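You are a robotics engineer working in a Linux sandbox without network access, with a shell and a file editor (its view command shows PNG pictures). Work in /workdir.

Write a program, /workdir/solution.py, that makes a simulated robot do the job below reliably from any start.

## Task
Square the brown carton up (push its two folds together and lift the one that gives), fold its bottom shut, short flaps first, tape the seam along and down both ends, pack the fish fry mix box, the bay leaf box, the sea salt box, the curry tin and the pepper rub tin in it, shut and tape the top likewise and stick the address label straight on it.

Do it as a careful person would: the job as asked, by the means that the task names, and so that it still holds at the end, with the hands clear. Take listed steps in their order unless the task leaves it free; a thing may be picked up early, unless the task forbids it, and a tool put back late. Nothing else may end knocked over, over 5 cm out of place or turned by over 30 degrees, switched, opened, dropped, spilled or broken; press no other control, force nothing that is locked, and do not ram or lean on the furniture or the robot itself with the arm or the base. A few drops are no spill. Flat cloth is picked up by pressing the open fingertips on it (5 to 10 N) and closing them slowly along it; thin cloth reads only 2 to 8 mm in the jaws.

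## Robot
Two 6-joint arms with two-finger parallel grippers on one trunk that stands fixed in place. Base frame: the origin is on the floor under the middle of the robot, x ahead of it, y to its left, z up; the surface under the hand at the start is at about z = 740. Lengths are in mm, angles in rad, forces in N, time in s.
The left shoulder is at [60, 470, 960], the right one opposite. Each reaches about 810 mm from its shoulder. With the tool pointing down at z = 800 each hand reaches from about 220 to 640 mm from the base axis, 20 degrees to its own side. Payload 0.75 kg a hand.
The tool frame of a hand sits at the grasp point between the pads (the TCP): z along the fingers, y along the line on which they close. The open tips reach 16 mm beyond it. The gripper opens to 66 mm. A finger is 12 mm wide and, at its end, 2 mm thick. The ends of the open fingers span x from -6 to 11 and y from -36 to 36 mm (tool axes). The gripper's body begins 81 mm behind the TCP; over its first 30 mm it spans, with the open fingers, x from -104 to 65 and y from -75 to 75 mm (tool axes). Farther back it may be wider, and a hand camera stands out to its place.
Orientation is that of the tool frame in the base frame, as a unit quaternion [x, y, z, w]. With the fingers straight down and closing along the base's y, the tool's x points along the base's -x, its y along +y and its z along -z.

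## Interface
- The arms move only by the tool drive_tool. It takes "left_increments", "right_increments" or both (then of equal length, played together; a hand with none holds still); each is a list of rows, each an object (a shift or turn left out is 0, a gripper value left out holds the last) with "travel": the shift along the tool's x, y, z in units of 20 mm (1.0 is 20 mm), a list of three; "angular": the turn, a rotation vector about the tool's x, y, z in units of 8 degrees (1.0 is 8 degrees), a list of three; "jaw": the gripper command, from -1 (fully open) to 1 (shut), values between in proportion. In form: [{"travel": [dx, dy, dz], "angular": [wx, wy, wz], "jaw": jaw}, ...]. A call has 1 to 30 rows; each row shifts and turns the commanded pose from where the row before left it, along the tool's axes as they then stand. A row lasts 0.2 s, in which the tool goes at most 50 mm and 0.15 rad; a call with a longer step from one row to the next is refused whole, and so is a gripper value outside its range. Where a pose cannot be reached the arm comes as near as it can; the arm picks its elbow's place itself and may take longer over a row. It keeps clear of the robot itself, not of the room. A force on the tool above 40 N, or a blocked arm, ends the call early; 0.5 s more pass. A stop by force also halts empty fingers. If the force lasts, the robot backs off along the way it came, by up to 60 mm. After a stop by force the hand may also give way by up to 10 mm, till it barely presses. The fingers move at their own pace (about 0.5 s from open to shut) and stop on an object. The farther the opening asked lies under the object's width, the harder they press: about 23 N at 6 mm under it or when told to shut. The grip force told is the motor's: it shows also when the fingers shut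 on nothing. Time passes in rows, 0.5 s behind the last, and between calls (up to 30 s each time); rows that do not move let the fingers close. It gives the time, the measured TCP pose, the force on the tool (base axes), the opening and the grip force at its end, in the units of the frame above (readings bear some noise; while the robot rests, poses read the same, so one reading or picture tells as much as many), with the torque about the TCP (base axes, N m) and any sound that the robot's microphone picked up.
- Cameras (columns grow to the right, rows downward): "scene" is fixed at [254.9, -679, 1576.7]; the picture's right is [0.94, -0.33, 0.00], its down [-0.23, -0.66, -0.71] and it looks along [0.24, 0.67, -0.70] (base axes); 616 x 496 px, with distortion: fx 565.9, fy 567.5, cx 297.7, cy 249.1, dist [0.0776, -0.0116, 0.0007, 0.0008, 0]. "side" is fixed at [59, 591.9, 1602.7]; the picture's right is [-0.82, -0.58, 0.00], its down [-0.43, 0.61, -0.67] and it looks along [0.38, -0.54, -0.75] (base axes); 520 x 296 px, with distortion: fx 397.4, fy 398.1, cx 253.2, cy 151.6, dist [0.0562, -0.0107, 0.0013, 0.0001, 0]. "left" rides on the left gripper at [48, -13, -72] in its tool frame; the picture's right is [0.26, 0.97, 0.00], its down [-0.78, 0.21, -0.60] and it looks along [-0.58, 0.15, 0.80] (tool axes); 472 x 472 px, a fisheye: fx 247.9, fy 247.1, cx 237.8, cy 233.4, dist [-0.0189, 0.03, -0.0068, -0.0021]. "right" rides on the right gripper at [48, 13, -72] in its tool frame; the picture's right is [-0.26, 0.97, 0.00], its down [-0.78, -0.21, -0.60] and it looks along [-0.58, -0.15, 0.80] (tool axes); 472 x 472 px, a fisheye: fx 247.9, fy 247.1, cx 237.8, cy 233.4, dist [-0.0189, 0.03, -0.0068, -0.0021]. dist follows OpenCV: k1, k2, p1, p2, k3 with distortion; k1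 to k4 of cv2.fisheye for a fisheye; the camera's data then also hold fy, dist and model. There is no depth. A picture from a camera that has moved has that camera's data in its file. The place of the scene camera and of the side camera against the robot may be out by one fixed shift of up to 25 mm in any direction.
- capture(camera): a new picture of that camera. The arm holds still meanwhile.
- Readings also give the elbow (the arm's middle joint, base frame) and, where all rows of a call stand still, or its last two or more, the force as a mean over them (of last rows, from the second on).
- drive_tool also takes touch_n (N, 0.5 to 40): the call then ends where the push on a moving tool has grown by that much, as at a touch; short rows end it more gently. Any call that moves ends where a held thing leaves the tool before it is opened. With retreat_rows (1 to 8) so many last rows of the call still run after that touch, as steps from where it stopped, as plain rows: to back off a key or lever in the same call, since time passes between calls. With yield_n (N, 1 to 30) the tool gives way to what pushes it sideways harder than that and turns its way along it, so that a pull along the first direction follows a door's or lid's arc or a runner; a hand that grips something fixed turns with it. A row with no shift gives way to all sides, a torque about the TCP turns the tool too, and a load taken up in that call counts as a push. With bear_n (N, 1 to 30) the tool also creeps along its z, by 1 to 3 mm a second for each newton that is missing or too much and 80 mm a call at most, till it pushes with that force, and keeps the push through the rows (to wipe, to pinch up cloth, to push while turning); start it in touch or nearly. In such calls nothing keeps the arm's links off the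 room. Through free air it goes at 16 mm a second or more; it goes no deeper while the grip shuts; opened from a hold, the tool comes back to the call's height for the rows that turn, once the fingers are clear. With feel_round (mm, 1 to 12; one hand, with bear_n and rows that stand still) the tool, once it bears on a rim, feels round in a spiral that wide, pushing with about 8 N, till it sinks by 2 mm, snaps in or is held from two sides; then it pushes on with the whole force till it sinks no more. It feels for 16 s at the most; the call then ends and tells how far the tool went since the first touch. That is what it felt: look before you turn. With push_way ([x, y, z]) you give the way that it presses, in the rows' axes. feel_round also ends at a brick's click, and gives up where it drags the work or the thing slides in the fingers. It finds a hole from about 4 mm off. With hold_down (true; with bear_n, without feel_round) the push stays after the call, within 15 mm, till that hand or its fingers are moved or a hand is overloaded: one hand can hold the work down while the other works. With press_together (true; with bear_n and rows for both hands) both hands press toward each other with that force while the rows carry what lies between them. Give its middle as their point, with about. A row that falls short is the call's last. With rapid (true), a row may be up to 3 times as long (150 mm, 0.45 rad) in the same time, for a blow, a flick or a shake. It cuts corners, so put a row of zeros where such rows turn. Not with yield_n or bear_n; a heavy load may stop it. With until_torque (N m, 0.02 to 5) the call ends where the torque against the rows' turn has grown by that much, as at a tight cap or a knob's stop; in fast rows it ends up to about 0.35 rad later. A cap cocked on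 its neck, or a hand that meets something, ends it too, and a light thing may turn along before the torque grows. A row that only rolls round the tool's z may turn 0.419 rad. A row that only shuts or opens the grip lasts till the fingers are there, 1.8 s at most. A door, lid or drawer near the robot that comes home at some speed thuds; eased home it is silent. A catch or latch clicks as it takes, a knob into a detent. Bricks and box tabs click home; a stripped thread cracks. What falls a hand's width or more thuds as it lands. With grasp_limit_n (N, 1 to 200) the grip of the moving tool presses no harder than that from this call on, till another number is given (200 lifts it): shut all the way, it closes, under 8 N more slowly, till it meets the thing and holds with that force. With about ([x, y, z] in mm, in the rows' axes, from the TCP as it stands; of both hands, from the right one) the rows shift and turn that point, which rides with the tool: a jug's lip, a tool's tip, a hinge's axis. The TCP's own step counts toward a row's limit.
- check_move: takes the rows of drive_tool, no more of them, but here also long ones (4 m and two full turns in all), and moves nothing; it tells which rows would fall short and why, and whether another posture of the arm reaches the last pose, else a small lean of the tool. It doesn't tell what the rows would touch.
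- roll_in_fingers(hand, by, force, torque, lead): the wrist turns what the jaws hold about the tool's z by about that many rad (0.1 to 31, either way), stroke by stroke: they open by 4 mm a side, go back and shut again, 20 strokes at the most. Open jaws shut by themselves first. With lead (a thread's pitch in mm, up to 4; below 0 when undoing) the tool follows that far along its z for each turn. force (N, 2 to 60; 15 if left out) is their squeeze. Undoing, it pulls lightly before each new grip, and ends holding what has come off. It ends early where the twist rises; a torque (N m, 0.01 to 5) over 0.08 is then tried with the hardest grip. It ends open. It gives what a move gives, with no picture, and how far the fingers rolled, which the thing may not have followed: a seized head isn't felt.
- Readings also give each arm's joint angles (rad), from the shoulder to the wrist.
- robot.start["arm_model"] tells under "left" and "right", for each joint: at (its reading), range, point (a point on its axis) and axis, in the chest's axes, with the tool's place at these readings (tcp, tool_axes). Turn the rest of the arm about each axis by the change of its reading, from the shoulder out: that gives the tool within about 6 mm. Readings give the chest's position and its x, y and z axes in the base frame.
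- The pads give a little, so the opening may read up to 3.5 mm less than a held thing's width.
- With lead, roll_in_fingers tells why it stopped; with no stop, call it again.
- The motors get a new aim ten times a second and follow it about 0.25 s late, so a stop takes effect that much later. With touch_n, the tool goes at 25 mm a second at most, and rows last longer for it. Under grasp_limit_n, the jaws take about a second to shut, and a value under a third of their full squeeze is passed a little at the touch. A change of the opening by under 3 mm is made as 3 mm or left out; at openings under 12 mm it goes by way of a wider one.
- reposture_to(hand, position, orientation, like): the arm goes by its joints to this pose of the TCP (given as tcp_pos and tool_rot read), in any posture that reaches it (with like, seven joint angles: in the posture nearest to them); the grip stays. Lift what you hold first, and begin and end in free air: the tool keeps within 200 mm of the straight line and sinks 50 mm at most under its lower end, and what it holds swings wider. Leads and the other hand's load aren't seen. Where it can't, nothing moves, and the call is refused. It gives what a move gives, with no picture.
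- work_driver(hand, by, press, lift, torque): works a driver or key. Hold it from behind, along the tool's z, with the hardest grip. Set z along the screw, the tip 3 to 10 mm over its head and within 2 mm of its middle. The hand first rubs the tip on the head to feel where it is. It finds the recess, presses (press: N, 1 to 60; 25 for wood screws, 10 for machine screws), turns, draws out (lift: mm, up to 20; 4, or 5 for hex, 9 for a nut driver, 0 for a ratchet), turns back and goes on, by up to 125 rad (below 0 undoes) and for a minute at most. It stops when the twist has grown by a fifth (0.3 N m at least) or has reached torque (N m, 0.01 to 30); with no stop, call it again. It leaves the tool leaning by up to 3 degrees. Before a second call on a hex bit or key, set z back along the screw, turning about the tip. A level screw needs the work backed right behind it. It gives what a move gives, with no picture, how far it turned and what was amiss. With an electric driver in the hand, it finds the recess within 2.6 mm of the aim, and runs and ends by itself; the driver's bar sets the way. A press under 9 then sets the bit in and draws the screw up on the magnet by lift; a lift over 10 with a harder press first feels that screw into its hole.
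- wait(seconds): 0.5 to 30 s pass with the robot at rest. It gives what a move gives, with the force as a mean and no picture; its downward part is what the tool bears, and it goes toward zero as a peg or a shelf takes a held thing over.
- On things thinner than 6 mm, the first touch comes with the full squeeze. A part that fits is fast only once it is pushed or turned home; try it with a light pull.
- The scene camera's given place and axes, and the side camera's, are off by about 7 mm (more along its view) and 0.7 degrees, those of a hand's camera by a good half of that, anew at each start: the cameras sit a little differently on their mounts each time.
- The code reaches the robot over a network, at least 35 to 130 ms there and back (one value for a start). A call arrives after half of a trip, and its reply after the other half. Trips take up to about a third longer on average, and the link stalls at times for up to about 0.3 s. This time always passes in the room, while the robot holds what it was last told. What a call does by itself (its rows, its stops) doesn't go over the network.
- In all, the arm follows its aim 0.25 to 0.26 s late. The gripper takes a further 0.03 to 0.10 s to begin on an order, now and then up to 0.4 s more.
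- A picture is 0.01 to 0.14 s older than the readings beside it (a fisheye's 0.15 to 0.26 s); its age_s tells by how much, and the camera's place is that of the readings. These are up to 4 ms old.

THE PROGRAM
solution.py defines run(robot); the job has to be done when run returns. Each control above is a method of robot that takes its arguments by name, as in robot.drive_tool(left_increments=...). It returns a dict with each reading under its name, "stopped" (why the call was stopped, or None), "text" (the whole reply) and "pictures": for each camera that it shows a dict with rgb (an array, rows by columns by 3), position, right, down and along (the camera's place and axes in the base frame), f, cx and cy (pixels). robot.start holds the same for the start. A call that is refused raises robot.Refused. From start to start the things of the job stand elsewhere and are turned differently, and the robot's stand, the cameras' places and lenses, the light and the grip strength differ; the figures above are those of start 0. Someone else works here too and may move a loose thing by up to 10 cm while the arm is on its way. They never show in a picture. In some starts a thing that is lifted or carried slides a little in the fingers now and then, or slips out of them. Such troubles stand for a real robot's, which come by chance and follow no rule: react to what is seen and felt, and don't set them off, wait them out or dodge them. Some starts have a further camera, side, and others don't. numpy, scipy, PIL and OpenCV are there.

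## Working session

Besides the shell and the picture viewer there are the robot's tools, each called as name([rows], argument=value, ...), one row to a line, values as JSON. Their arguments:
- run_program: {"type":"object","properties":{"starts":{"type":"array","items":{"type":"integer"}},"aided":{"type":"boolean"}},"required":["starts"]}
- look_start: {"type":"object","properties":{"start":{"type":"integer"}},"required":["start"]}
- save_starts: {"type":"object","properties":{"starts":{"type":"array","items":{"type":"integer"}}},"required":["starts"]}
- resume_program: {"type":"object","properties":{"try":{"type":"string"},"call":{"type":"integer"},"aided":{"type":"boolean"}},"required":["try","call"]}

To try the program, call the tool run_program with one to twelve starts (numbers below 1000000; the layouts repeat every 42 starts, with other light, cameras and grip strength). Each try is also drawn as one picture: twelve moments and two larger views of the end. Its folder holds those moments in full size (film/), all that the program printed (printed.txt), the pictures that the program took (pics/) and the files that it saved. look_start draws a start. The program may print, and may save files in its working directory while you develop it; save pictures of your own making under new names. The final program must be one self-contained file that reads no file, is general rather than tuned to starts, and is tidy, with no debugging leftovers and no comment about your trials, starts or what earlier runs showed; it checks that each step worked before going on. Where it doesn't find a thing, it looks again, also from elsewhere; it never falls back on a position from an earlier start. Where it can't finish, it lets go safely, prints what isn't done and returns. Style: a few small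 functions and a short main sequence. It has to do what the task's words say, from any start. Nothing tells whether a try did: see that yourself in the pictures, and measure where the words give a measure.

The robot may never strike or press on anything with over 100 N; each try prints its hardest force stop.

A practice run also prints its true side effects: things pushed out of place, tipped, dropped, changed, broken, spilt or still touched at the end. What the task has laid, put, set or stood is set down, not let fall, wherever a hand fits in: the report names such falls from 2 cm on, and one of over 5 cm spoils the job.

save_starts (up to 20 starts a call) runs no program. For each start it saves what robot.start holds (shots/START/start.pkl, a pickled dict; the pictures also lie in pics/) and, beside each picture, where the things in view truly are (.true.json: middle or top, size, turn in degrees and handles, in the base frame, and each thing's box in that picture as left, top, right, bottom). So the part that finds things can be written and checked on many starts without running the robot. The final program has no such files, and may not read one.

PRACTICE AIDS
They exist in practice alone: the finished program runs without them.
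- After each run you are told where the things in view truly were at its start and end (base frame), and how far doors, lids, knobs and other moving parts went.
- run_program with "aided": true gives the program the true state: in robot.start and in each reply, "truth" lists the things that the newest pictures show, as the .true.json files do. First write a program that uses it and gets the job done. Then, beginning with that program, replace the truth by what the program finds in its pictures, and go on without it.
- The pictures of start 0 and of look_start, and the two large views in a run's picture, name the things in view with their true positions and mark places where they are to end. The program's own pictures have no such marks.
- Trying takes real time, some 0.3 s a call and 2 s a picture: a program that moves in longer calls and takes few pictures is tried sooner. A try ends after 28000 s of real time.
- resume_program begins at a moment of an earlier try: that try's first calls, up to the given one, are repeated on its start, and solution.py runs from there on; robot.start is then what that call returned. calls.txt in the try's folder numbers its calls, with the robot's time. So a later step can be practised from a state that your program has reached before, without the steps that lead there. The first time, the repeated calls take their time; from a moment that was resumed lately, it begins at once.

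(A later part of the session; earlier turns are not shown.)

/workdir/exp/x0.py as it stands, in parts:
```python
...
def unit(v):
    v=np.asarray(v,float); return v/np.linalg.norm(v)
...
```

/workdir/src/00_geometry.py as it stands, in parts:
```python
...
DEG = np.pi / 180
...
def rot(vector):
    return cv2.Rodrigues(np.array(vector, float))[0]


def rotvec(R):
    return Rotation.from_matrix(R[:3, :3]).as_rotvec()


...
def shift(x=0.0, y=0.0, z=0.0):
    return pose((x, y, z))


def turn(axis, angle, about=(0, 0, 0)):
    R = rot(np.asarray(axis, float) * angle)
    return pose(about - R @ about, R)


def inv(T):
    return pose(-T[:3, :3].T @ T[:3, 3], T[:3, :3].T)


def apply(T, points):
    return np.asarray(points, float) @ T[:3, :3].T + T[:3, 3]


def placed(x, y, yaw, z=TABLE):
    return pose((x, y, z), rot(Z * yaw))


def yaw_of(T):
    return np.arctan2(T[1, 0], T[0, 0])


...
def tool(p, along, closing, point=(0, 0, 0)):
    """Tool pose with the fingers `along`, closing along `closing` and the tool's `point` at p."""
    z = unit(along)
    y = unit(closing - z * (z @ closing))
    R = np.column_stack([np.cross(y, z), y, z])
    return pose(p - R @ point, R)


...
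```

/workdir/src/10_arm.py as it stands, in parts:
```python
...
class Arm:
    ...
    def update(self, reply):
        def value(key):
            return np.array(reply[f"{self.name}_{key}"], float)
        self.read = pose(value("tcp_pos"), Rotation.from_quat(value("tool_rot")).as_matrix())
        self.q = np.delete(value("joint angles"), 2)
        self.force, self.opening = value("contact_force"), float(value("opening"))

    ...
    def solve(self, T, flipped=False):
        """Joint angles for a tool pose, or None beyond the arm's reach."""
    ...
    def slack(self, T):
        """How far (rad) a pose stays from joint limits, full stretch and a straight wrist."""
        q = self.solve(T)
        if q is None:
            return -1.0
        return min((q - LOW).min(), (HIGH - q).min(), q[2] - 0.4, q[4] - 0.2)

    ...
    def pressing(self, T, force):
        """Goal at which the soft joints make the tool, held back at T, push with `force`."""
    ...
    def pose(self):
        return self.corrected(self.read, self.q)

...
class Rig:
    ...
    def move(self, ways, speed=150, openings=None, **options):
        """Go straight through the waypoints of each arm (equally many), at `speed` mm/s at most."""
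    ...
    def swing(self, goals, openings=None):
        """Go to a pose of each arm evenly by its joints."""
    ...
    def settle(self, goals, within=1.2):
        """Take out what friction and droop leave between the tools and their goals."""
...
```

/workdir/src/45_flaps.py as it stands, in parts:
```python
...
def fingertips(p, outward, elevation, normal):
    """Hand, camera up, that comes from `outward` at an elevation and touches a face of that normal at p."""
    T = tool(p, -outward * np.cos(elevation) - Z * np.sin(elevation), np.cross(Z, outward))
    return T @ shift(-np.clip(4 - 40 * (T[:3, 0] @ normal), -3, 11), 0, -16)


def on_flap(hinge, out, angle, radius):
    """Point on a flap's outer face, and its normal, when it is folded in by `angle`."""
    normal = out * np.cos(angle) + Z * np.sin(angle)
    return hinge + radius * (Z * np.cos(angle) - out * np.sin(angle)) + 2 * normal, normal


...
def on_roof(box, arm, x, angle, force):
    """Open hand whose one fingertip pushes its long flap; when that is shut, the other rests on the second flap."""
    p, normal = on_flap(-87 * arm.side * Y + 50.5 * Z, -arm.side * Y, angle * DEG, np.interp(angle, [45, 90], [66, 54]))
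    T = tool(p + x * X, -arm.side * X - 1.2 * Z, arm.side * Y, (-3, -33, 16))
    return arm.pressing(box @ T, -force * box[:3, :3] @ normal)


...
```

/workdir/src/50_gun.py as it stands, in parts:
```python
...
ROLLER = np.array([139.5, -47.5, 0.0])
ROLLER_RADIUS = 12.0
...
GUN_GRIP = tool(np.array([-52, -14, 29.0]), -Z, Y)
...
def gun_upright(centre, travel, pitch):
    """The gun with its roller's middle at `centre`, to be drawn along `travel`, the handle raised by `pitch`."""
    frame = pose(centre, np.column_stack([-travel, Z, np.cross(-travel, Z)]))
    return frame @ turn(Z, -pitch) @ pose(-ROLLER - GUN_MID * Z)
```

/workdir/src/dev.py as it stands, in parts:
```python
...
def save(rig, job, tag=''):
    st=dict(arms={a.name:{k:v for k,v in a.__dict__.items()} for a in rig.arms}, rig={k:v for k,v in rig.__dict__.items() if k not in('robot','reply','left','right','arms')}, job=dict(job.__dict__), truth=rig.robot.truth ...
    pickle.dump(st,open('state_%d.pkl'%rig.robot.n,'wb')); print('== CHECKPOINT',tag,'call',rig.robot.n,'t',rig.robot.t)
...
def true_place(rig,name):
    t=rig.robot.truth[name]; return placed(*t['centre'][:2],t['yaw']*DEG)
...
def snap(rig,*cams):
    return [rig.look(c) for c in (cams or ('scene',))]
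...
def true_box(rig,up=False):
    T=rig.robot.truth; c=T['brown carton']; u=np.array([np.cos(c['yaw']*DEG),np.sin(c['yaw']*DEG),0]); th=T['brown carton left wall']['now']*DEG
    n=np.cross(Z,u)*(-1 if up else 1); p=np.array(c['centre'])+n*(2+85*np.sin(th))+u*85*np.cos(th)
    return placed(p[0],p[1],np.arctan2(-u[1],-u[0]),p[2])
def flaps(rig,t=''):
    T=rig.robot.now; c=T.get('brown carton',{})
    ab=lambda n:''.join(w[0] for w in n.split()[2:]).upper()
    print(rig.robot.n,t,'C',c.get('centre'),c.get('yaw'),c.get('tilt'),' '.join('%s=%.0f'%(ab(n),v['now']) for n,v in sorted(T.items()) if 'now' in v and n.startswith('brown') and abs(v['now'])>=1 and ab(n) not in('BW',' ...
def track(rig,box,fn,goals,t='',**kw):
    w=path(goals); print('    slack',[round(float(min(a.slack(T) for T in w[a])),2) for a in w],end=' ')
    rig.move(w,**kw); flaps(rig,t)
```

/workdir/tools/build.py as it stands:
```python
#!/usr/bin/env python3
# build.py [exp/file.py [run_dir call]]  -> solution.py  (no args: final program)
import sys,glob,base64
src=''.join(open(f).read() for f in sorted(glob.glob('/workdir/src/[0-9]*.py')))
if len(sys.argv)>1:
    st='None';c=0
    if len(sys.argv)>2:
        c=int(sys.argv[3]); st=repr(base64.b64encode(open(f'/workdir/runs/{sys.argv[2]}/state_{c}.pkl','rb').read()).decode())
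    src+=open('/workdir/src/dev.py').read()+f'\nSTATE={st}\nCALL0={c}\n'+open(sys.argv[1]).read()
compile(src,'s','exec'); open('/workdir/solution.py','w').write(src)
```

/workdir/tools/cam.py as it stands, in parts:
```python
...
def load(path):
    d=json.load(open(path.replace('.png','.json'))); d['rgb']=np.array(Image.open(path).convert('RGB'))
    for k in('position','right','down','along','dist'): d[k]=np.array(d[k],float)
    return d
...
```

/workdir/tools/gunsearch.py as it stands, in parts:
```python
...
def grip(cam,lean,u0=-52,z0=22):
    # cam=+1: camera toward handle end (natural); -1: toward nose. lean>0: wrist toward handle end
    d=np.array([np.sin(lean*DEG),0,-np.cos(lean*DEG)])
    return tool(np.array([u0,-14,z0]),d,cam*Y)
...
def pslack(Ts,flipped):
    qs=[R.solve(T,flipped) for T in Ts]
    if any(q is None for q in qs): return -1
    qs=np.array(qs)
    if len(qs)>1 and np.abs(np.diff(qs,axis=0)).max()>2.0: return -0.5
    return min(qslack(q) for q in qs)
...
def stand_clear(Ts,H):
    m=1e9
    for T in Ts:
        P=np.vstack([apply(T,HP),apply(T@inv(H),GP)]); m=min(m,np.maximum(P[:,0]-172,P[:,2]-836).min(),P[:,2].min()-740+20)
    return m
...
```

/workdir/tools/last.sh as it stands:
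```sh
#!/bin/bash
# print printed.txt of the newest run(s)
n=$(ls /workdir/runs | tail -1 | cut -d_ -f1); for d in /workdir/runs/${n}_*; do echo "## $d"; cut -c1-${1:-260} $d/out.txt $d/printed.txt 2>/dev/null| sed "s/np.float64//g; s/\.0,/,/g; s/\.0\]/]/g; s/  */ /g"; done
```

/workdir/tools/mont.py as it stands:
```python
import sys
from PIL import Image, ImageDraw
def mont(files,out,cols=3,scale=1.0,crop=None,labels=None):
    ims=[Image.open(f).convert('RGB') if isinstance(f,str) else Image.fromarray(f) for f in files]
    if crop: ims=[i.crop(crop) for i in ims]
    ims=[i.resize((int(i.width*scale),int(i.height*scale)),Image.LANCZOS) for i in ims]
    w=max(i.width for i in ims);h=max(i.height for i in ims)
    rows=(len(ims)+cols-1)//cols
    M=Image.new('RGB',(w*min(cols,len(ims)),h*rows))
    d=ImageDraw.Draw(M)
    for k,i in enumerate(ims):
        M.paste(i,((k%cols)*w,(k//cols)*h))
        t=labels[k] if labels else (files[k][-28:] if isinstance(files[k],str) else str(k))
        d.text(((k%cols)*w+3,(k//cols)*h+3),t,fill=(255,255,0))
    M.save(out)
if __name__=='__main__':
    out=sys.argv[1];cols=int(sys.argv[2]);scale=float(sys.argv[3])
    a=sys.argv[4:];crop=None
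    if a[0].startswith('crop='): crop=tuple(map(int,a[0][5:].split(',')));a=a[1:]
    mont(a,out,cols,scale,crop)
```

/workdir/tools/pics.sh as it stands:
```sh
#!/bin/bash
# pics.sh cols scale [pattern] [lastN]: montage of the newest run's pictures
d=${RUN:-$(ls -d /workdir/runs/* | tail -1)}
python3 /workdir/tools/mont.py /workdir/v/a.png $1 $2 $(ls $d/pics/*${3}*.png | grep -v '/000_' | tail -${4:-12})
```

```bash
cd /workdir && cat > tools/gs2.py <<'E'
exec(open('/workdir/tools/gunsearch.py').read().split("if __name__")[0])
def tp(B,H,p1,p2):
    key=np.array([(-165,25,p1),(-110,10,p1),(-130,60,p1),(-110,64,85),(0,50,70),(120,50,45),(136,45,p2),(115,5,p2),(170,5,p2),(185,10,80),(205,90,80)],float)
    P=np.vstack([np.linspace(a,b,2,endpoint=False) for a,b in zip(key,key[1:])]+[key[-1:]])
    return [gun_upright(apply(B,(x,0,z)),B[:3,0],p*DEG)@H for x,z,p in P]
for cam,lean in((-1,42),(-1,30),(1,0)):
  H=grip(cam,lean); print('grip',cam,lean)
  for p1,p2 in((100,35),(120,35)):
    print(' p1',p1)
    for x,y in((380,-180),(380,-110),(380,-40),(440,-180),(440,-110),(440,-40)):
        row=[]
        for az in range(125,186,10):
            s=[pslack(tp(placed(x,y,az*DEG,z),H,p1,p2),False) for z in(875.5,792.5)]
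            c=stand_clear(tp(placed(x,y,az*DEG,792.5),H,p1,p2),H)
            row.append('%5.2f/%5.2f/%3d'%(*s,c) if min(s)>-.2 else ' '*15)
        print('  ',x,'%4d'%y,' '.join(row))
E
python3 tools/gs2.py
```

```text
grip -1 42
 p1 100
   380 -180  0.44/ 0.26/ 35  0.49/ 0.20/ 20  0.44/ 0.18/ 18  0.41/ 0.12/ 18  0.20/ 0.06/ 18                                
   380 -110                  0.40/ 0.26/ 20  0.49/ 0.22/ 18  0.42/ 0.14/ 18                                                
   380  -40                                  0.38/ 0.27/ 18  0.31/ 0.22/ 18                                                
   440 -180  0.44/ 0.25/ 60  0.48/ 0.22/ 55  0.41/ 0.14/ 35                                                                
   440 -110                  0.42/ 0.26/ 55  0.43/ 0.21/ 35                                                                
   440  -40                                  0.23/ 0.32/ 35                                                                
 p1 120
   380 -180  0.44/ 0.26/ 35  0.49/ 0.20/ 20  0.44/ 0.18/ 18                                                                
   380 -110                  0.40/ 0.26/ 20  0.48/ 0.22/ 18                                                                
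   380  -40                                  0.38/ 0.27/ 18                                                                
   440 -180  0.44/ 0.25/ 60  0.45/ 0.22/ 55                                                                                
   440 -110                  0.42/ 0.26/ 55                                                                                
   440  -40                                                                                                                
grip -1 30
 p1 100
   380 -180                  0.18/-0.11/ 20                                                                                
   380 -110  0.15/-0.07/ 35  0.19/-0.05/ 20                                                                                
   380  -40                 -0.03/-0.02/ 20  0.20/-0.07/ 18  0.14/-0.10/ 18                                                
   440 -180  0.19/-0.07/ 50                                                                                                
   440 -110  0.17/-0.03/ 50  0.19/-0.08/ 50  0.13/-0.11/ 35                                                                
   440  -40                  0.09/ 0.02/ 50  0.22/ 0.00/ 35 -0.09/-0.09/ 28                                                
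 p1 120
   380 -180                  0.18/-0.11/ 20                                                                                
   380 -110  0.15/-0.07/ 35  0.19/-0.05/ 20                                                                                
   380  -40                 -0.03/-0.02/ 20  0.20/-0.07/ 18  0.07/-0.10/ 18                                                
   440 -180  0.19/-0.07/ 50                                                                                                
   440 -110  0.17/-0.03/ 50  0.19/-0.08/ 50  0.13/-0.11/ 35                                                                
   440  -40                  0.09/ 0.02/ 50  0.12/ 0.00/ 35                                                                
grip 1 0
 p1 100
   380 -180                                                                                                  0.09/ 0.04/ 16
   380 -110                                                                                                                
   380  -40                                                                                                                
   440 -180                                                                                                                
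   440 -110                                                                                                                
   440  -40                                                                                                                
 p1 120
   380 -180                                                                                                                
   380 -110                                                                                                                
   380  -40                                                                                                                
   440 -180                                                                                                                
   440 -110                                                                                                                
   440  -40                                                                                                                
```

```bash
cd /workdir && grep -h "heard" runs/0[5-7]*/out.txt | cut -c1-80 | sort | uniq -c | sort -rn | awk '{$1="";$2="";print}' | sort | uniq -c | sort -rn | head; cat runs/062_start27/out.txt | cut -c1-200 | tail -22; cat > exp/t1.py <<'E'
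def grip(cam,lean,u0=-52,z0=22):
    d=np.array([np.sin(lean*DEG),0,-np.cos(lean*DEG)])
    return tool(np.array([u0,-14,z0]),d,cam*Y)
def rolled(G,roll,pitch,yaw):
    rim=apply(G,ROLLER-ROLLER_RADIUS*Y)
    return pose(rim,rot(Z*yaw))@turn(X,roll*DEG)@shift(y=12)@turn(Z,-pitch*DEG)@pose(-ROLLER)
def side_flap(box,arm,x,angle,force,el=50):
    out=-arm.side*Y
    p,n=on_flap(87*out+50.5*Z,out,angle*DEG,55)
    return arm.pressing(box@fingertips(p+x*X,unit(out-1.0*X),el*DEG,n),-force*box[:3,:3]@n)
def experiment(rig,job):
    L,R=rig.arms; B=job.box
    def go(g,t,**k): track(rig,0,0,g,t,**k)
    G=true_place(rig,'red tape gun'); H=GUN_GRIP; print(G[:3,3],yaw_of(G)/DEG)
    rig.swing({R:shift(z=200)@G@H},openings={R:50})
    rig.move({R:shift(z=30)@G@H}); rig.move({R:G@H},speed=60); rig.settle({R:G@H}); rig.grip({R:0})
    G2=turn(Z,-35*DEG-yaw_of(G),apply(G,(0,0,0)))@G
    rig.move({R:shift(z=3)@G2@H},speed=60); rig.grip({R:50}); rig.move({R:shift(z=250)@R.goal})
    rig.swing({R:shift(z=50)@side_flap(B,R,0,35,0),L:shift(z=60)@on_roof(B,L,80,10,0)},openings={R:0})
    go([{R:side_flap(B,R,0,f,F)} for f,F in((35,0),(50,2),(70,5),(90,10))],'near',speed=80)
    go([{L:on_roof(B,L,80,f,F)} for f,F in((10,0),(25,1),(45,6),(60,6),(75,7),(90,10))],'far',speed=80)
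    rig.move({R:shift(z=100)@R.goal}); flaps(rig); job.box=B=true_box(rig); print(L.force)
    H=grip(-1,42); G=true_place(rig,'red tape gun'); job.G=G
    rig.swing({R:shift(z=200)@G@H},openings={R:50}); save(rig,job,'shut')
    rig.move({R:shift(z=30)@G@H})
    rig.move({R:G@H},speed=60); rig.settle({R:G@H})
    rig.grip({R:0}); job.H=H=inv(G)@R.pose; print('GRIP',H[:3,3],R.opening); snap(rig,R)
    y0=yaw_of(G); y1=-70*DEG
    w=[rolled(G,90*t,35*t,y0+(y1-y0)*t)@H for t in np.linspace(.1,1,10)]; print([round(float(R.slack(T)),2) for T in w])
    rig.move({R:w},speed=120); job.w=w
    rig.move({R:shift(z=120)@R.goal}); snap(rig,R)
    at=lambda x,z,p:gun_upright(apply(B,(x,0,z)),B[:3,0],p*DEG)@H
    print(R.q,R.solve(at(-190,30,120)))
    rig.swing({R:at(-190,30,120)}); rig.settle({R:at(-165,20,120)}); snap(rig,'side','scene',R)
E
python3 tools/build.py exp/t1.py 062_start27 78
```

```text
     12   heard: rip
      3   heard: snap
      2   heard: rip, rip
    slack [0.34, 0.44] 70 off C [333.0, -150.0, 876.0] -70.0 90 BBF=28 FBF=50 LBF=88 LW=90
[ 414.9 -120.7  876. ] 110.0
71 over C [333.0, -150.0, 876.0] -70.0 90 BBF=28 BTF=1 FBF=50 LBF=88 LW=90
    slack [0.28, 0.5] 72 at corners C [333.0, -150.0, 876.0] -70.0 90 BBF=28 BTF=1 FBF=50 LBF=88 LW=90
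    slack [0.27, 0.61] 73 squeeze C [335.0, -152.0, 876.0] -70.0 90 BBF=26 BTF=1 FBF=48 LBF=88 LW=89
    slack [0.3, 0.62] 74 lift C [335.0, -153.0, 885.0] -69.0 92 BBF=26 FBF=48 LBF=88 LW=89
    slack [0.38, 0.68] 75 yaw C [360.0, -192.0, 888.0] -37.0 91 BBF=25 FBF=48 LBF=88 LW=89
    slack [0.56, 0.65] 76 down C [360.0, -192.0, 877.0] -37.0 89 BBF=25 FBF=48 LBF=88 LW=89
    slack [0.57, 0.65] 77 free C [356.0, -191.0, 876.0] -37.0 90 BBF=25 FBF=48 LBF=88 LW=89
[ 409.9 -122.7  876. ] 143.0
== CHECKPOINT yawed call 78 t 128.0
[ 410. -450.  740.] 0.0
    slack [0.78] 90 near C [372.0, -206.0, 876.0] -37.0 90 BBF=25 BTF=5 FBF=90 FTF=-3 LBF=90 LW=88
    slack [0.55] 91 far C [372.0, -205.0, 876.0] -37.0 90 BBF=90 BTF=5 FBF=90 FTF=-4 LBF=90 LW=88
92  C [369.0, -209.0, 876.0] -37.0 90 BBF=90 BTF=2 FBF=90 LBF=90 LW=88
[-2.4 -0.7 19.4]
GRIP [-51.6 -14.5  20.9] 21.9
[0.46, 0.42, 0.37, 0.3, 0.22, 0.11, 0.02, 0.04, 0.23, 0.04]
  [100] right hand out of reach, approached as far as the arm can: row 16 (row 16: joint 4 at its end (1 is at the shoulder); short by 15.0 mm and 0.087 rad)
  [101] right hand out of reach, approached as far as the arm can: row 2 (row 2: the arm can't take that pose from this posture; short by 3.0 mm and 0.0 rad)
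[-0.09, 0.03, 0.15, 0.27, 0.37, 0.48, 0.58, 0.67, 0.76, 0.73]
== CHECKPOINT end call 108 t 188.4
```

resume_program(try="062_start27", call=78, aided=true)

```text
start 27: the program ran to its end; ended at 185 s after 28 calls; force stops 0; side effects: parcel back bottom is still touched; parcel front bottom is still touched; parcel gun is still touched; picture: runs/072_start27/film.png
truly, at the start (base frame, mm): brown carton middle [395.0, -45.0, 742.0], turned -90.0 degrees; fish fry mix box middle [375.0, 275.0, 772.0], turned 135.0 degrees; brown carton inside top [350.0, -45.0, 828.0], turned -90.0 degrees; bay leaf box middle [482.0, 306.0, 767.0], turned 135.0 degrees; sea salt box middle [483.0, 446.0, 769.0], turned 135.0 degrees; curry tin middle [412.0, 383.0, 772.0], turned 132.0 degrees; pepper rub tin middle [554.0, 368.0, 772.0], turned 132.0 degrees; address label middle [639.0, -430.0, 815.0], turned -90.0 degrees; brown carton front bottom flap middle [301.0, -45.0, 742.0], turned to 0.0 degrees (shut 90.0, open 0.0); brown carton left bottom flap middle [305.0, -10.0, 749.0], turned to 0.0 degrees (shut 90.0, open 0.0); brown carton left wall middle [395.0, -10.0, 749.0], turned to 2.0 degrees (shut 90.0, open 0.0); brown carton back bottom flap middle [301.0, -215.0, 752.0], turned to 0.0 degrees (shut 90.0, open 0.0); brown carton back wall middle [395.0, -215.0, 752.0], turned to 178.0 degrees (shut 90.0, open 0.0); seasoning board middle [445.0, 339.0, 746.0], turned 132.0 degrees; brown carton left top flap middle [485.0, -10.0, 749.0], turned to 0.0 degrees (shut 90.0, open 0.0); brown carton front top flap middle [489.0, -45.0, 742.0], turned to 0.0 degrees (shut 90.0, open 0.0)
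truly, at the end (base frame, mm): brown carton middle [371.0, -211.0, 876.0], turned -37.0 degrees; fish fry mix box middle [375.0, 275.0, 772.0], turned 135.0 degrees; brown carton inside top [422.0, -142.0, 921.0], turned -37.0 degrees; bay leaf box middle [482.0, 306.0, 767.0], turned 135.0 degrees; sea salt box middle [483.0, 446.0, 769.0], turned 135.0 degrees; curry tin middle [412.0, 383.0, 772.0], turned 132.0 degrees; pepper rub tin middle [554.0, 368.0, 772.0], turned 132.0 degrees; address label middle [639.0, -430.0, 815.0], turned -90.0 degrees; brown carton left bottom flap middle [361.0, -98.0, 923.0], turned to 90.0 degrees (shut 90.0, open 0.0); brown carton left wall middle [327.0, -71.0, 876.0], turned to 88.1 degrees (shut 90.0, open 0.0); red tape gun middle [432.0, -499.0, 982.0], turned -78.0 degrees; brown carton front bottom flap middle [396.0, -177.0, 927.0], turned to 90.3 degrees (shut 90.0, open 0.0); brown carton back bottom flap middle [453.0, -110.0, 927.0], turned to 90.0 degrees (shut 90.0, open 0.0); brown carton back wall middle [479.0, -75.0, 876.0], turned to 91.9 degrees (shut 90.0, open 0.0); brown carton left top flap middle [327.0, -71.0, 786.0], turned to 0.0 degrees (shut 90.0, open 0.0); brown carton right bottom flap middle [488.0, -189.0, 923.0], turned to 90.0 degrees (shut 90.0, open 0.0)
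truly, parts that move: brown carton front bottom flap turns from 90 (shut) to 0 (open) degrees: 0 at the start, 0 to 90.3 on the way, 90.3 at the end; brown carton left bottom flap turns from 90 (shut) to 0 (open) degrees: 0 at the start, 0 to 90 on the way, 90 at the end; brown carton left wall turns from 90 (shut) to 0 (open) degrees: 2 at the start, 2 to 90.3 on the way, 88.1 at the end; brown carton back bottom flap turns from 90 (shut) to 0 (open) degrees: 0 at the start, 0 to 90 on the way, 90 at the end; brown carton back wall turns from 90 (shut) to 0 (open) degrees: 178 at the start, 89.7 to 178 on the way, 91.9 at the end; brown carton left top flap turns from 90 (shut) to 0 (open) degrees: 0 at the start, 0 to 0 on the way, 0 at the end; brown carton front top flap turns from 90 (shut) to 0 (open) degrees: 0 at the start, -3.1 to 0.7 on the way, -0.6 at the end; brown carton right wall turns from 90 (shut) to 0 (open) degrees: 90.3 at the start, 88.1 to 90.3 on the way, 88.1 at the end
```

```bash
cd /workdir && tools/last.sh 200; tools/pics.sh 3 1 "" 5
```

```text
## /workdir/runs/072_start27
[ 410. -450. 740.] 0.0
 slack [0.78] 92 near C [373, -208, 876] -37.0 90 BBF=25 FBF=90 FTF=-3 LBF=90 LW=88 RBF=90
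 slack [0.55] 93 far C [373, -208, 876] -37.0 90 BBF=89 FBF=90 LBF=90 LW=88 RBF=90
94 C [371, -211, 876] -37.0 90 BBF=90 FBF=90 LBF=90 LW=88 RBF=90
[-3.9 6. 17.3]
== CHECKPOINT shut call 96 t 171.5
GRIP [-51.6 -13.7 21.4] 21.9
[0.47, 0.46, 0.44, 0.44, 0.43, 0.44, 0.47, 0.51, 0.5, 0.42]
[ 0.4 -0.4 2.6 -1.8 0.6 0.9] None
Traceback (most recent call last):
 File "solution.py", line 668, in run
 try: experiment(rig,job)
 ~~~~~~~~~~^^^^^^^^^
 File "solution.py", line 719, in experiment
 rig.swing({R:at(-190,30,120)}); rig.settle({R:at(-165,20,120)}); snap(rig,'side','scene',R)
 ~~~~~~~~~^^^^^^^^^^^^^^^^^^^^^
 File "solution.py", line 248, in swing
 ends = {arm: (arm.solve(arm.aim), arm.solve(arm.as_read(T))) for arm, T in goals.items()}
 ~~~~~~~~~~~^^^
 File "solution.py", line 170, in as_read
 raise Failed(f"the {self.name} arm cannot reach {np.round(T[:3, 3])}")
<run_path>.Failed: the right arm cannot reach [ 682. -327. 1055.]

== CHECKPOINT end call 106 t 184.8
```

View /workdir/v/a.png

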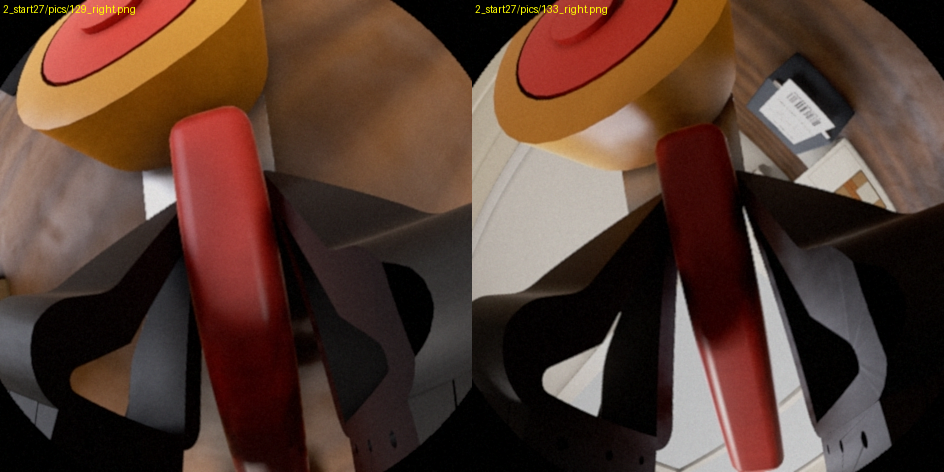

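```bash
cd /workdir && cat > /tmp/a.py <<'E'
exec(open('tools/lib.py').read())
log=pickle.load(open('runs/072_start27/log.pkl','rb')); st=pickle.load(open('runs/072_start27/state_106.pkl','rb'))
R=object.__new__(Arm); R.__dict__.update(st['arms']['right']); H=st['job']['H']
for n,name,rep in log:
    if n<97 or 'right_tcp_pos' not in rep: continue
    R.update(rep); g={t['name']:t for t in rep.get('truth',[])}.get('red tape gun')
    if g:
        Ge=R.pose@inv(H); print(n,name,apply(inv(Ge),g['centre']),apply(inv(Ge),g['handles'][0]),g['yaw'],g['tilt'],g['size'],R.opening,rep['right_grip_force'])
print(g)
E
python3 /tmp/a.py
```

```text
97 drive_tool [-0.01 -3.31 -7.39] [-94.24 -20.32  -7.19] -35.0 0 [307.0, 125.0, 58.0] 49.9 0.1
98 drive_tool [ 2.36  2.15 26.66] [-91.81 -15.21  25.75] -35.0 0 [307.0, 125.0, 58.0] 49.9 0.1
99 drive_tool [ 1.17 -1.8  28.26] [-93.09 -18.61  27.83] -35.0 0 [307.0, 125.0, 58.0] 49.9 0.1
100 drive_tool [-0.15 -1.67 28.62] [-94.57 -17.61  29.11] -35.0 0 [307.0, 125.0, 58.0] 49.9 0.0
101 drive_tool [ 0.16 -0.37 28.73] [-94.12 -17.09  28.86] -35.0 0 [307.0, 125.0, 58.0] 49.9 0.0
102 drive_tool [ 0.74  4.18 29.  ] [-93.23 -11.56  29.  ] -36.0 0 [307.0, 125.0, 58.0] 21.9 25.1
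104 drive_tool [-0.47  6.12 20.39] [-93.37 -11.06  10.8 ] -77.0 86 [307.0, 125.0, 58.0] 21.6 25.1
105 drive_tool [-0.47  4.81 21.03] [-93.62 -10.79  11.34] -78.0 85 [307.0, 125.0, 58.0] 21.6 25.1
{'name': 'red tape gun', 'centre': [432.0, -499.0, 982.0], 'size': [307.0, 125.0, 58.0], 'yaw': -78.0, 'tilt': 85, 'foot_top_z': [839.0, 1125.0], 'handles': [[413.0, -416.0, 1024.0]]}
```

```bash
cd /workdir && cat >> src/dev.py <<'E'
def true_hold(rig,H):
    """tool pose in the gun frame, from truth"""
    g=rig.robot.now.get('red tape gun'); R=rig.right
    if not g: return H
    Ge=R.pose@inv(H); c=apply(inv(Ge),g['centre']); h=apply(inv(Ge),g['handles'][0])
    a,b=unit([94.2,16.6,0]),unit(c-h); Q=rot(unit(np.cross(a,b)+1e-9)*np.arccos(np.clip(a@b,-1,1)))
    return inv(pose(c-Q@(29*Z),Q))@H
E
cat > exp/tph.py <<'E'
def experiment(rig,job):
    L,R=rig.arms; B=job.box
    def at(x,z,p,y=0): return gun_upright(apply(B,(x,y,z)),B[:3,0],p*DEG)@job.H
    def go(ps,t,speed=50,**k):
        rig.move({R:[at(*p) for p in ps]},speed=speed,**k); Ht=true_hold(rig,job.H); G=inv(B)@R.pose@inv(Ht); G0=inv(B)@R.pose@inv(job.H)
        c=rig.robot.now.get('brown carton',{})
        print(rig.robot.n,t,ps[-1],'read',apply(G0,ROLLER+29*Z).round(),'true',apply(G,ROLLER+29*Z).round(),'p %.0f'%(np.arctan2(-G[2,0],-G[0,0])/DEG),'rot',(rotvec(job.H@inv(Ht))/DEG).round(),'H',Ht[:3,3].round(),c.get('centre'),c.get('yaw'),round(R.slack(at(*ps[-1])),2))
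        return rig.reply.get('heard')
E
cat exp/tph.py > exp/t2.py; cat >> exp/t2.py <<'E'
    job.H=true_hold(rig,job.H); print(job.H[:3,3])
    for p in (100,110,120): print(p,[round(R.slack(at(x,20,p)),2) for x in(-190,-170,-150,-110)])
    P=110
    rig.swing({R:at(-165,40,P)}); job.H=true_hold(rig,job.H); rig.settle({R:at(-148,20,P)}); save(rig,job,'w1')
    for z0,z1 in ((20,10),(50,40)):
        go([(-148,z0,P)],'before'); rig.settle({R:at(-148,z0,P)})
        for x in range(-130,-80,8):
            if go([(x,z1,P)],'press',30): break
        snap(rig,'side',R)
        go([(-148,z1,P)],'off',40)
    go([(-145,75,100),(-112,80,85)],'over',60); rig.settle({R:at(-112,72,85)})
    for z in range(60,20,-8):
        if go([(-112,z,85)],'press',30): break
    for x,p in((-92,82),(-72,79),(-52,76),(-32,73),(-12,70)): go([(x,z,p)],'roof',40)
    snap(rig,'side',R)
E
python3 tools/build.py exp/t2.py 072_start27 106
```

```text
(no output)
```

resume_program(try="072_start27", call=106, aided=true)

```text
start 27: the program ran to its end; ended at 239 s after 47 calls; force stops 0; side effects: parcel back bottom is still touched; parcel front bottom is still touched; parcel gun is still touched; picture: runs/073_start27/film.png
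truly, at the start (base frame, mm): brown carton middle [395.0, -45.0, 742.0], turned -90.0 degrees; fish fry mix box middle [375.0, 275.0, 772.0], turned 135.0 degrees; brown carton inside top [350.0, -45.0, 828.0], turned -90.0 degrees; bay leaf box middle [482.0, 306.0, 767.0], turned 135.0 degrees; sea salt box middle [483.0, 446.0, 769.0], turned 135.0 degrees; curry tin middle [412.0, 383.0, 772.0], turned 132.0 degrees; pepper rub tin middle [554.0, 368.0, 772.0], turned 132.0 degrees; address label middle [639.0, -430.0, 815.0], turned -90.0 degrees; brown carton front bottom flap middle [301.0, -45.0, 742.0], turned to 0.0 degrees (shut 90.0, open 0.0); brown carton left bottom flap middle [305.0, -10.0, 749.0], turned to 0.0 degrees (shut 90.0, open 0.0); brown carton left wall middle [395.0, -10.0, 749.0], turned to 2.0 degrees (shut 90.0, open 0.0); brown carton back bottom flap middle [301.0, -215.0, 752.0], turned to 0.0 degrees (shut 90.0, open 0.0); brown carton back wall middle [395.0, -215.0, 752.0], turned to 178.0 degrees (shut 90.0, open 0.0); seasoning board middle [445.0, 339.0, 746.0], turned 132.0 degrees; brown carton left top flap middle [485.0, -10.0, 749.0], turned to 0.0 degrees (shut 90.0, open 0.0); brown carton front top flap middle [489.0, -45.0, 742.0], turned to 0.0 degrees (shut 90.0, open 0.0)
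truly, at the end (base frame, mm): brown carton middle [370.0, -212.0, 876.0], turned -37.0 degrees; fish fry mix box middle [375.0, 275.0, 772.0], turned 135.0 degrees; brown carton inside top [422.0, -143.0, 921.0], turned -37.0 degrees; bay leaf box middle [482.0, 306.0, 767.0], turned 135.0 degrees; sea salt box middle [483.0, 446.0, 769.0], turned 135.0 degrees; curry tin middle [412.0, 383.0, 772.0], turned 132.0 degrees; pepper rub tin middle [554.0, 368.0, 772.0], turned 132.0 degrees; address label middle [639.0, -430.0, 815.0], turned -90.0 degrees; brown carton left bottom flap middle [360.0, -98.0, 923.0], turned to 90.0 degrees (shut 90.0, open 0.0); brown carton left wall middle [327.0, -71.0, 876.0], turned to 88.1 degrees (shut 90.0, open 0.0); red tape gun middle [449.0, -157.0, 1086.0], turned -39.0 degrees; brown carton front bottom flap middle [396.0, -178.0, 927.0], turned to 90.3 degrees (shut 90.0, open 0.0); brown carton back bottom flap middle [453.0, -111.0, 927.0], turned to 90.3 degrees (shut 90.0, open 0.0); brown carton back wall middle [478.0, -76.0, 876.0], turned to 91.9 degrees (shut 90.0, open 0.0); brown carton left top flap middle [327.0, -71.0, 786.0], turned to 0.0 degrees (shut 90.0, open 0.0); brown carton right bottom flap middle [488.0, -190.0, 923.0], turned to 90.0 degrees (shut 90.0, open 0.0)
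truly, parts that move: brown carton front bottom flap turns from 90 (shut) to 0 (open) degrees: 0 at the start, 0 to 90.3 on the way, 90.3 at the end; brown carton left bottom flap turns from 90 (shut) to 0 (open) degrees: 0 at the start, 0 to 90 on the way, 90 at the end; brown carton left wall turns from 90 (shut) to 0 (open) degrees: 2 at the start, 2 to 88.8 on the way, 88.1 at the end; brown carton back bottom flap turns from 90 (shut) to 0 (open) degrees: 0 at the start, 0 to 90.3 on the way, 90.3 at the end; brown carton back wall turns from 90 (shut) to 0 (open) degrees: 178 at the start, 91.2 to 178 on the way, 91.9 at the end; brown carton left top flap turns from 90 (shut) to 0 (open) degrees: 0 at the start, 0 to 0 on the way, 0 at the end; brown carton front top flap turns from 90 (shut) to 0 (open) degrees: 0 at the start, -3.1 to 0.7 on the way, -0.6 at the end; brown carton right bottom flap turns from 90 (shut) to 0 (open) degrees: 86.7 at the start, 86.6 to 90 on the way, 90 at the end
```

```bash
cd /workdir && tools/last.sh 200; tools/pics.sh 3 1 "" 6
```

```text
## /workdir/runs/073_start27
[-50.8 -19.2 21.7]
100 [(0.59), (0.7), (0.79), (0.8)]
110 [(0.29), (0.46), (0.59), (0.78)]
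120 [-1, (0.11), (0.34), (0.63)]
== CHECKPOINT w1 call 111 t 193.0
112 before (-148, 20, 110) read [-146. 4. 13.] true [-145. 4. 14.] p 111 rot [-0. 0. -0.] H [-49. -18. 23.] [371, -212, 876] -37.0 0.51
117 press (-130, 10, 110) read [-139. 8. -11.] true [-140. 10. -12.] p 111 rot [ 0. -0. 0.] H [-50. -18. 23.] [371, -212, 876] -37.0 0.65
118 press (-122, 10, 110) read [-137. 10. -11.] true [-139. 10. -13.] p 109 rot [-0. 0. 1.] H [-49. -18. 23.] [371, -212, 876] -37.0 0.69
119 press (-114, 10, 110) read [-131. 11. -10.] true [-140. 11. -15.] p 107 rot [-0. 0. 3.] H [-50. -18. 23.] [371, -212, 876] -37.0 0.73
120 press (-106, 10, 110) read [-126. 11. -9.] true [-138. 11. -16.] p 106 rot [-0. 0. 4.] H [-50. -17. 23.] [371, -212, 876] -37.0 0.76
121 press (-98, 10, 110) read [-120. 12. -8.] true [-140. 12. -20.] p 103 rot [-0. 1. 7.] H [-51. -17. 23.] [371, -212, 876] -37.0 0.79
122 press (-90, 10, 110) read [-119. 13. -9.] true [-138. 14. -20.] p 103 rot [-0. 0. 7.] H [-50. -17. 23.] [371, -212, 876] -37.0 0.81
123 press (-82, 10, 110) read [-116. 13. -9.] true [-139. 14. -20.] p 101 rot [-0. 1. 8.] H [-51. -18. 23.] [370, -212, 876] -37.0 0.83
126 off (-148, 10, 110) read [-143. 6. -1.] true [-143. -7. -6.] p 110 rot [-1. 5. 1.] H [-53. -18. 21.] [370, -212, 876] -37.0 0.55
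127 before (-148, 50, 110) read [-144. 4. 41.] true [-144. -8. 36.] p 110 rot [-1. 4. 1.] H [-52. -18. 22.] [370, -212, 876] -37.0 0.37
132 press (-130, 40, 110) read [-138. 7. 19.] true [-141. -5. 14.] p 110 rot [-1. 4. 1.] H [-52. -18. 21.] [370, -212, 876] -37.0 0.54
133 press (-122, 40, 110) read [-137. 9. 20.] true [-140. -3. 13.] p 109 rot [-1. 5. 2.] H [-53. -17. 21.] [370, -212, 876] -37.0 0.59
 [134] heard: rip
134 press (-114, 40, 110) read [-132. 11. 20.] true [-139. -2. 11.] p 107 rot [-1. 4. 3.] H [-53. -18. 22.] [370, -212, 876] -37.0 0.63
137 off (-148, 40, 110) read [-143. 6. 30.] true [-144. -6. 24.] p 110 rot [-1. 4. 1.] H [-54. -18. 22.] [370, -212, 876] -37.0 0.42
138 over (-112, 80, 85) read [-127. 7. 68.] true [-131. -6. 63.] p 84 rot [-1. 5. 1.] H [-53. -18. 22.] [370, -212, 876] -37.0 0.81
 [139] heard: rip
142 press (-112, 60, 85) read [-113. -6. 71.] true [-113. -12. 67.] p 85 rot [-0. 2. -0.] H [-53. -18. 22.] [371, -212, 876] -37.0 0.74
143 press (-112, 52, 85) read [-114. -9. 70.] true [-114. -14. 67.] p 85 rot [-0. 2. 0.] H [-53. -18. 22.] [371, -212, 876] -37.0 0.72
144 press (-112, 44, 85) read [-114. -12. 70.] true [-113. -12. 67.] p 85 rot [-0. 0. -0.] H [-52. -18. 22.] [371, -212, 876] -37.0 0.69
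145 press (-112, 36, 85) read [-116. -17. 70.] true [-112. -13. 67.] p 85 rot [ 0. -1. -1.] H [-52. -18. 22.] [371, -212, 876] -37.0 0.67
146 press (-112, 28, 85) read [-117. -21. 70.] true [-113. -14. 67.] p 85 rot [ 0. -2. -1.] H [-51. -18. 23.] [371, -212, 876] -37.0 0.64
147 roof (-92, 28, 82) read [-107. -20. 70.] true [-109. -11. 67.] p 79 rot [ 1. -3. 1.] H [-51. -18. 23.] [371, -212, 876] -37.0 0.57
148 roof (-72, 28, 79) read [-82. -19. 66.] true [-103. -12. 67.] p 70 rot [ 0. -2. 6.] H [-51. -18. 23.] [370, -212, 876] -37.0 0.51
 [149] heard: rip
149 roof (-52, 28, 76) read [-70. -16. 63.] true [-96. -8. 68.] p 65 rot [ 0. -2. 8.] H [-50. -18. 23.] [370, -212, 876] -37.0 0.46
150 roof (-32, 28, 73) read [-52. -13. 60.] true [-84. -6. 68.] p 60 rot [ 0. -2. 10.] H [-51. -18. 24.] [370, -212, 876] -37.0 0.44
 [151] heard: rip
151 roof (-12, 28, 70) read [-31. -13. 56.] true [-66. -4. 68.] p 56 rot [ 0. -3. 11.] H [-51. -19. 24.] [370, -212, 876] -37.0 0.45
== CHECKPOINT end call 153 t 238.3
```

```bash
cd /workdir && cut -c1-150 runs/070_start27/out.txt | sed "s/np.float64//g; s/\.0,/,/g; s/\.0\]/]/g; s/  */ /g" | tail -22; cut -c1-150 runs/066_start27/out.txt | sed "s/np.float64//g; s/\.0,/,/g; s/\.0\]/]/g; s/  */ /g" | head -8; ls runs/070_start27/pics runs/057_start27/pics | tail -30
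```

```text
142 cut (128, 5, 28) roller [126. 3. -1.] pitch 28 tw -6 1 M [ 19. -34. 1.] F [ 0. -1. 0.] [385, -136, 876] 23.0 0.18
143 cut (134, -10, 28) roller [131. 4. -15.] pitch 28 tw -6 1 M [ 25. -29. -2.] F [-0. -2. 0.] [385, -136, 876] 23.0 0.15
144 cut (134, -20, 28) roller [132. 4. -26.] pitch 28 tw -6 1 M [ 22. -35. 2.] F [ 0. -1. 0.] [385, -136, 876] 23.0 0.15
145 cut (134, -30, 28) roller [131. 6. -38.] pitch 28 tw -6 1 M [ 21. -34. 3.] F [0. 2. 2.] [385, -136, 876] 23.0 0.15
146 cut (134, -30, 36) roller [135. 6. -47.] pitch 35 tw -6 1 M [ 16. -12. -7.] F [ 0. -6. -10.] [385, -136, 876] 23.0 0.16
147 cut (134, -30, 42) roller [136. 6. -46.] pitch 41 tw -6 1 M [ 15. -17. -6.] F [ 1. -7. -10.] [385, -136, 876] 23.0 0.17
148 cut (134, -30, 48) roller [144. 5. -48.] pitch 47 tw -6 1 M [ 16. -23. -20.] F [ 3. -7. -11.] [385, -136, 876] 23.0 0.18
149 cut (134, -30, 54) roller [153. 4. -46.] pitch 53 tw -6 2 M [ 13. -34. -15.] F [ 6. -6. -9.] [385, -136, 876] 23.0 0.19
150 cut (134, -30, 60) roller [160. 5. -43.] pitch 59 tw -6 3 M [ 3. -43. -10.] F [ 6. 1. -5.] [389, -139, 876] 23.0 0.19
151 cut (134, -30, 66) roller [167. 2. -40.] pitch 65 tw -5 4 M [ 21. -30. -18.] F [ 9. 4. -3.] [391, -139, 876] 23.0 0.2
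152 cut (150, -30, 66) roller [167. 2. -39.] pitch 66 tw -5 3 M [ -7. -37. 12.] F [ 4. -2. -4.] [391, -139, 876] 23.0 0.15
153 cut (170, -30, 66) roller [170. 4. -42.] pitch 66 tw -5 1 M [-14. -26. 7.] F [-1. -5. -7.] [391, -139, 876] 22.8 0.09
154 cut (170, -30, 80) roller [198. 4. -36.] pitch 79 tw -3 2 M [ 28. -24. -42.] F [ 8. 4. -1.] [391, -141, 876] 22.1 0.1
 [155] heard: snap
155 cut (190, 0, 80) roller [189. 8. -20.] pitch 80 tw -3 -0 M [-18. -21. 8.] F [ -1. -5. -11.] [392, -141, 876] 22.1 0.04
157 away (180, 40, 55) roller [179. 11. 15.] pitch 55 tw -2 0 M [-12. -41. -1.] F [ -1. 1. -11.] [392, -141, 876] 22.1 0.06
== CHECKPOINT end call 158 t 236.9
 [153] heard: snap
153 over (-90, 110, 30) roller [-85. 41. 96.] pitch 31 tw -3 -1 M [ 11. -36. -19.] F [ 6. 8. -3.] [385, -136, 876] 22.3 0.93
154 at (-90, 85, 15) roller [-90. 36. 80.] pitch 15 tw -4 -1 M [ 25. -29. -10.] F [-1. -2. 0.] [385, -136, 876] 22.3 0.91
155 touch (-90, 66, 15) roller [-91. 35. 67.] pitch 14 tw -1 -1 M [26. 11. -6.] F [-1. -2. 2.] [385, -136, 876] 21.9 0.89
156 press (-90, 48, 15) roller [-91. 34. 57.] pitch 13 tw 2 -0 M [19. 59. 7.] F [-1. -2. 5.] [385, -136, 876] 22.1 0.88
157 lift (-90, 100, 15) roller [-85. 39. 76.] pitch 16 tw -0 -0 M [-16. -34. 1.] F [ -1. 0. -10.] [385, -136, 876] 21.9 0.93
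158 at (-90, 85, 25) roller [-85. 40. 69.] pitch 25 tw 0 -0 M [ 17. -13. -6.] F [ 4. 5. -4.] [385, -136, 876] 21.6 0.91
159 touch (-90, 66, 25) roller [-89. 35. 66.] pitch 24 tw -0 -0 M [23. 9. -6.] F [0. 0. 1.] [385, -136, 876] 21.6 0.89
runs/057_start27/pics:
169_left.json
169_left.png
180_scene.json
180_scene.png
187_scene.json
187_scene.png
189_scene.json
189_scene.png
191_scene.json
191_scene.png

runs/070_start27/pics:
182_scene.json
182_scene.png
198_scene.json
198_scene.png
200_scene.json
200_scene.png
```

View /workdir/v/a.png

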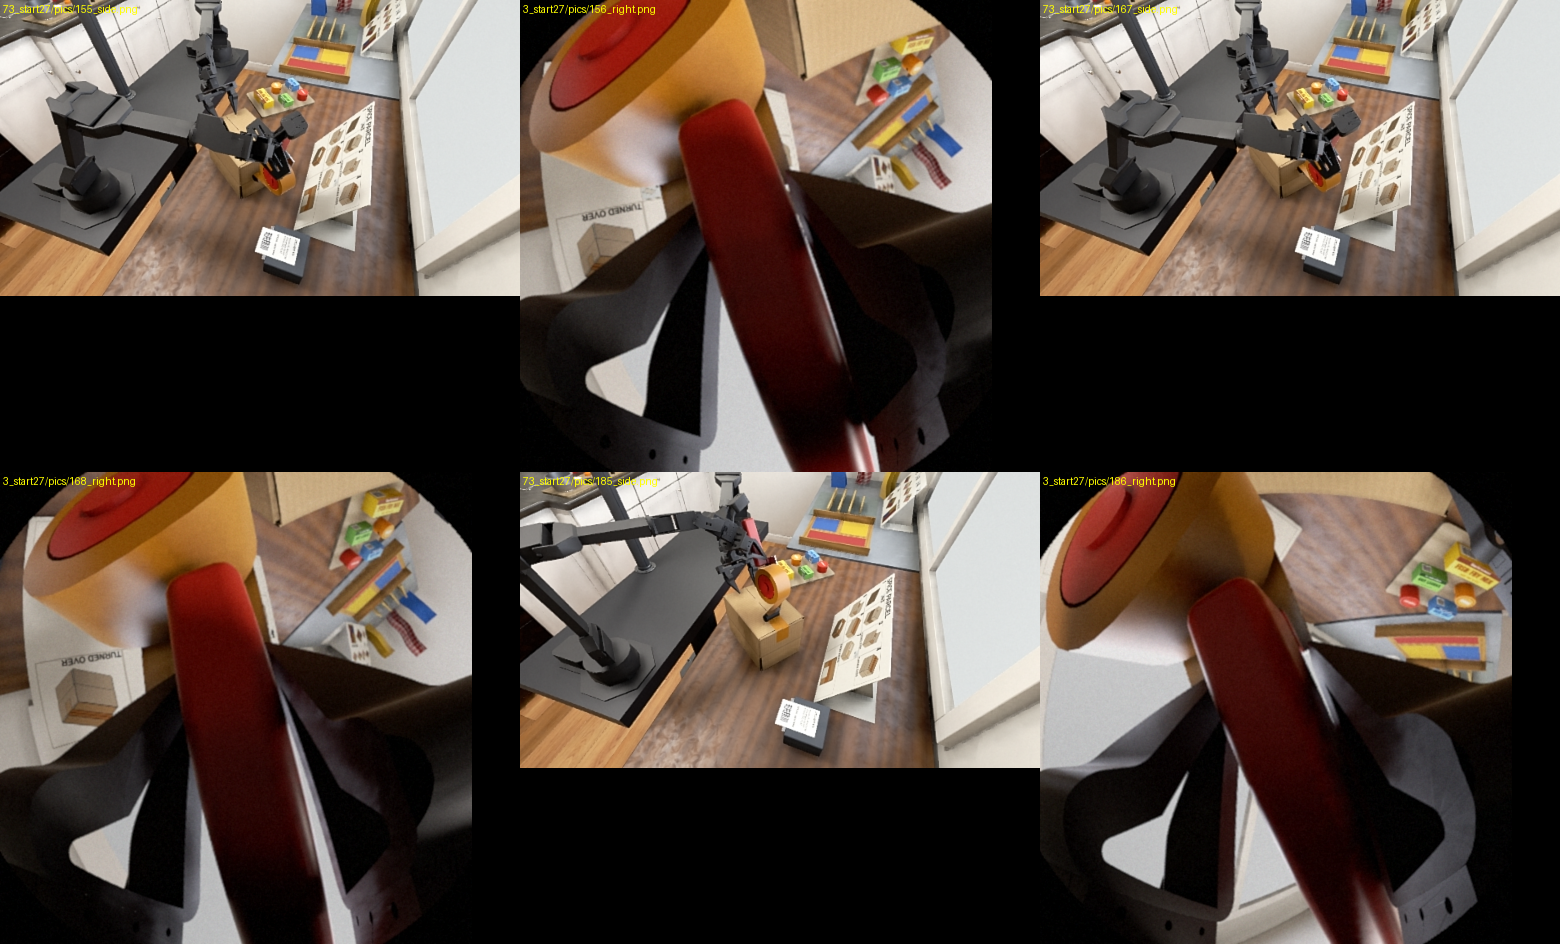

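```bash
cd /workdir
cat exp/tph.py > exp/t3.py; cat >> exp/t3.py <<'E'
    def roller():
        G=inv(B)@R.pose@inv(true_hold(rig,job.H)); return apply(G,ROLLER+29*Z),G
    def quiet(p,speed=50):
        rig.move({R:at(*p)},speed=speed); return rig.reply.get('heard')
    def stick(x):
        job.H=true_hold(rig,job.H)
        quiet((x,100,85),100); rig.settle({R:at(x,76,85)})
        for z in range(62,20,-8):
            if quiet((x,z,85),30): break
        print('stuck',roller()[0],z); return np.array([np.round((roller()[0][0]+110)/20)*20-110,0,52.5])
    def trial(x,ps):
        a=stick(x)
        for p in ps:
            p=(x+p[0],64+p[1],p[2])
            if R.slack(at(*p))<0.0: print('skip',p); continue
            h=quiet(p); c,G=roller(); d=(a-c)@G[:3,:3]
            print('  ',p,'span %.0f dir %.0f'%(np.linalg.norm(d),np.arctan2(d[1],d[0])/DEG),'pitch %.0f'%(np.arctan2(-G[2,0],-G[0,0])/DEG),c.round(),h or '')
            if h and 'snap' in str(h): break
        snap(rig,'side')
    quiet((-160,110,95),100)
    trial(-110,[(0,z,85) for z in range(30,190,15)])
    trial(-70,[(10,15,85),(30,20,90),(45,20,90)]+[(45,20,p) for p in range(100,170,10)])
    trial(-30,[(10,15,60),(20,20,40)]+[(x,x,30) for x in range(30,130,12)])
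E
python3 tools/build.py exp/t3.py 073_start27 111
```

```text
(no output)
```

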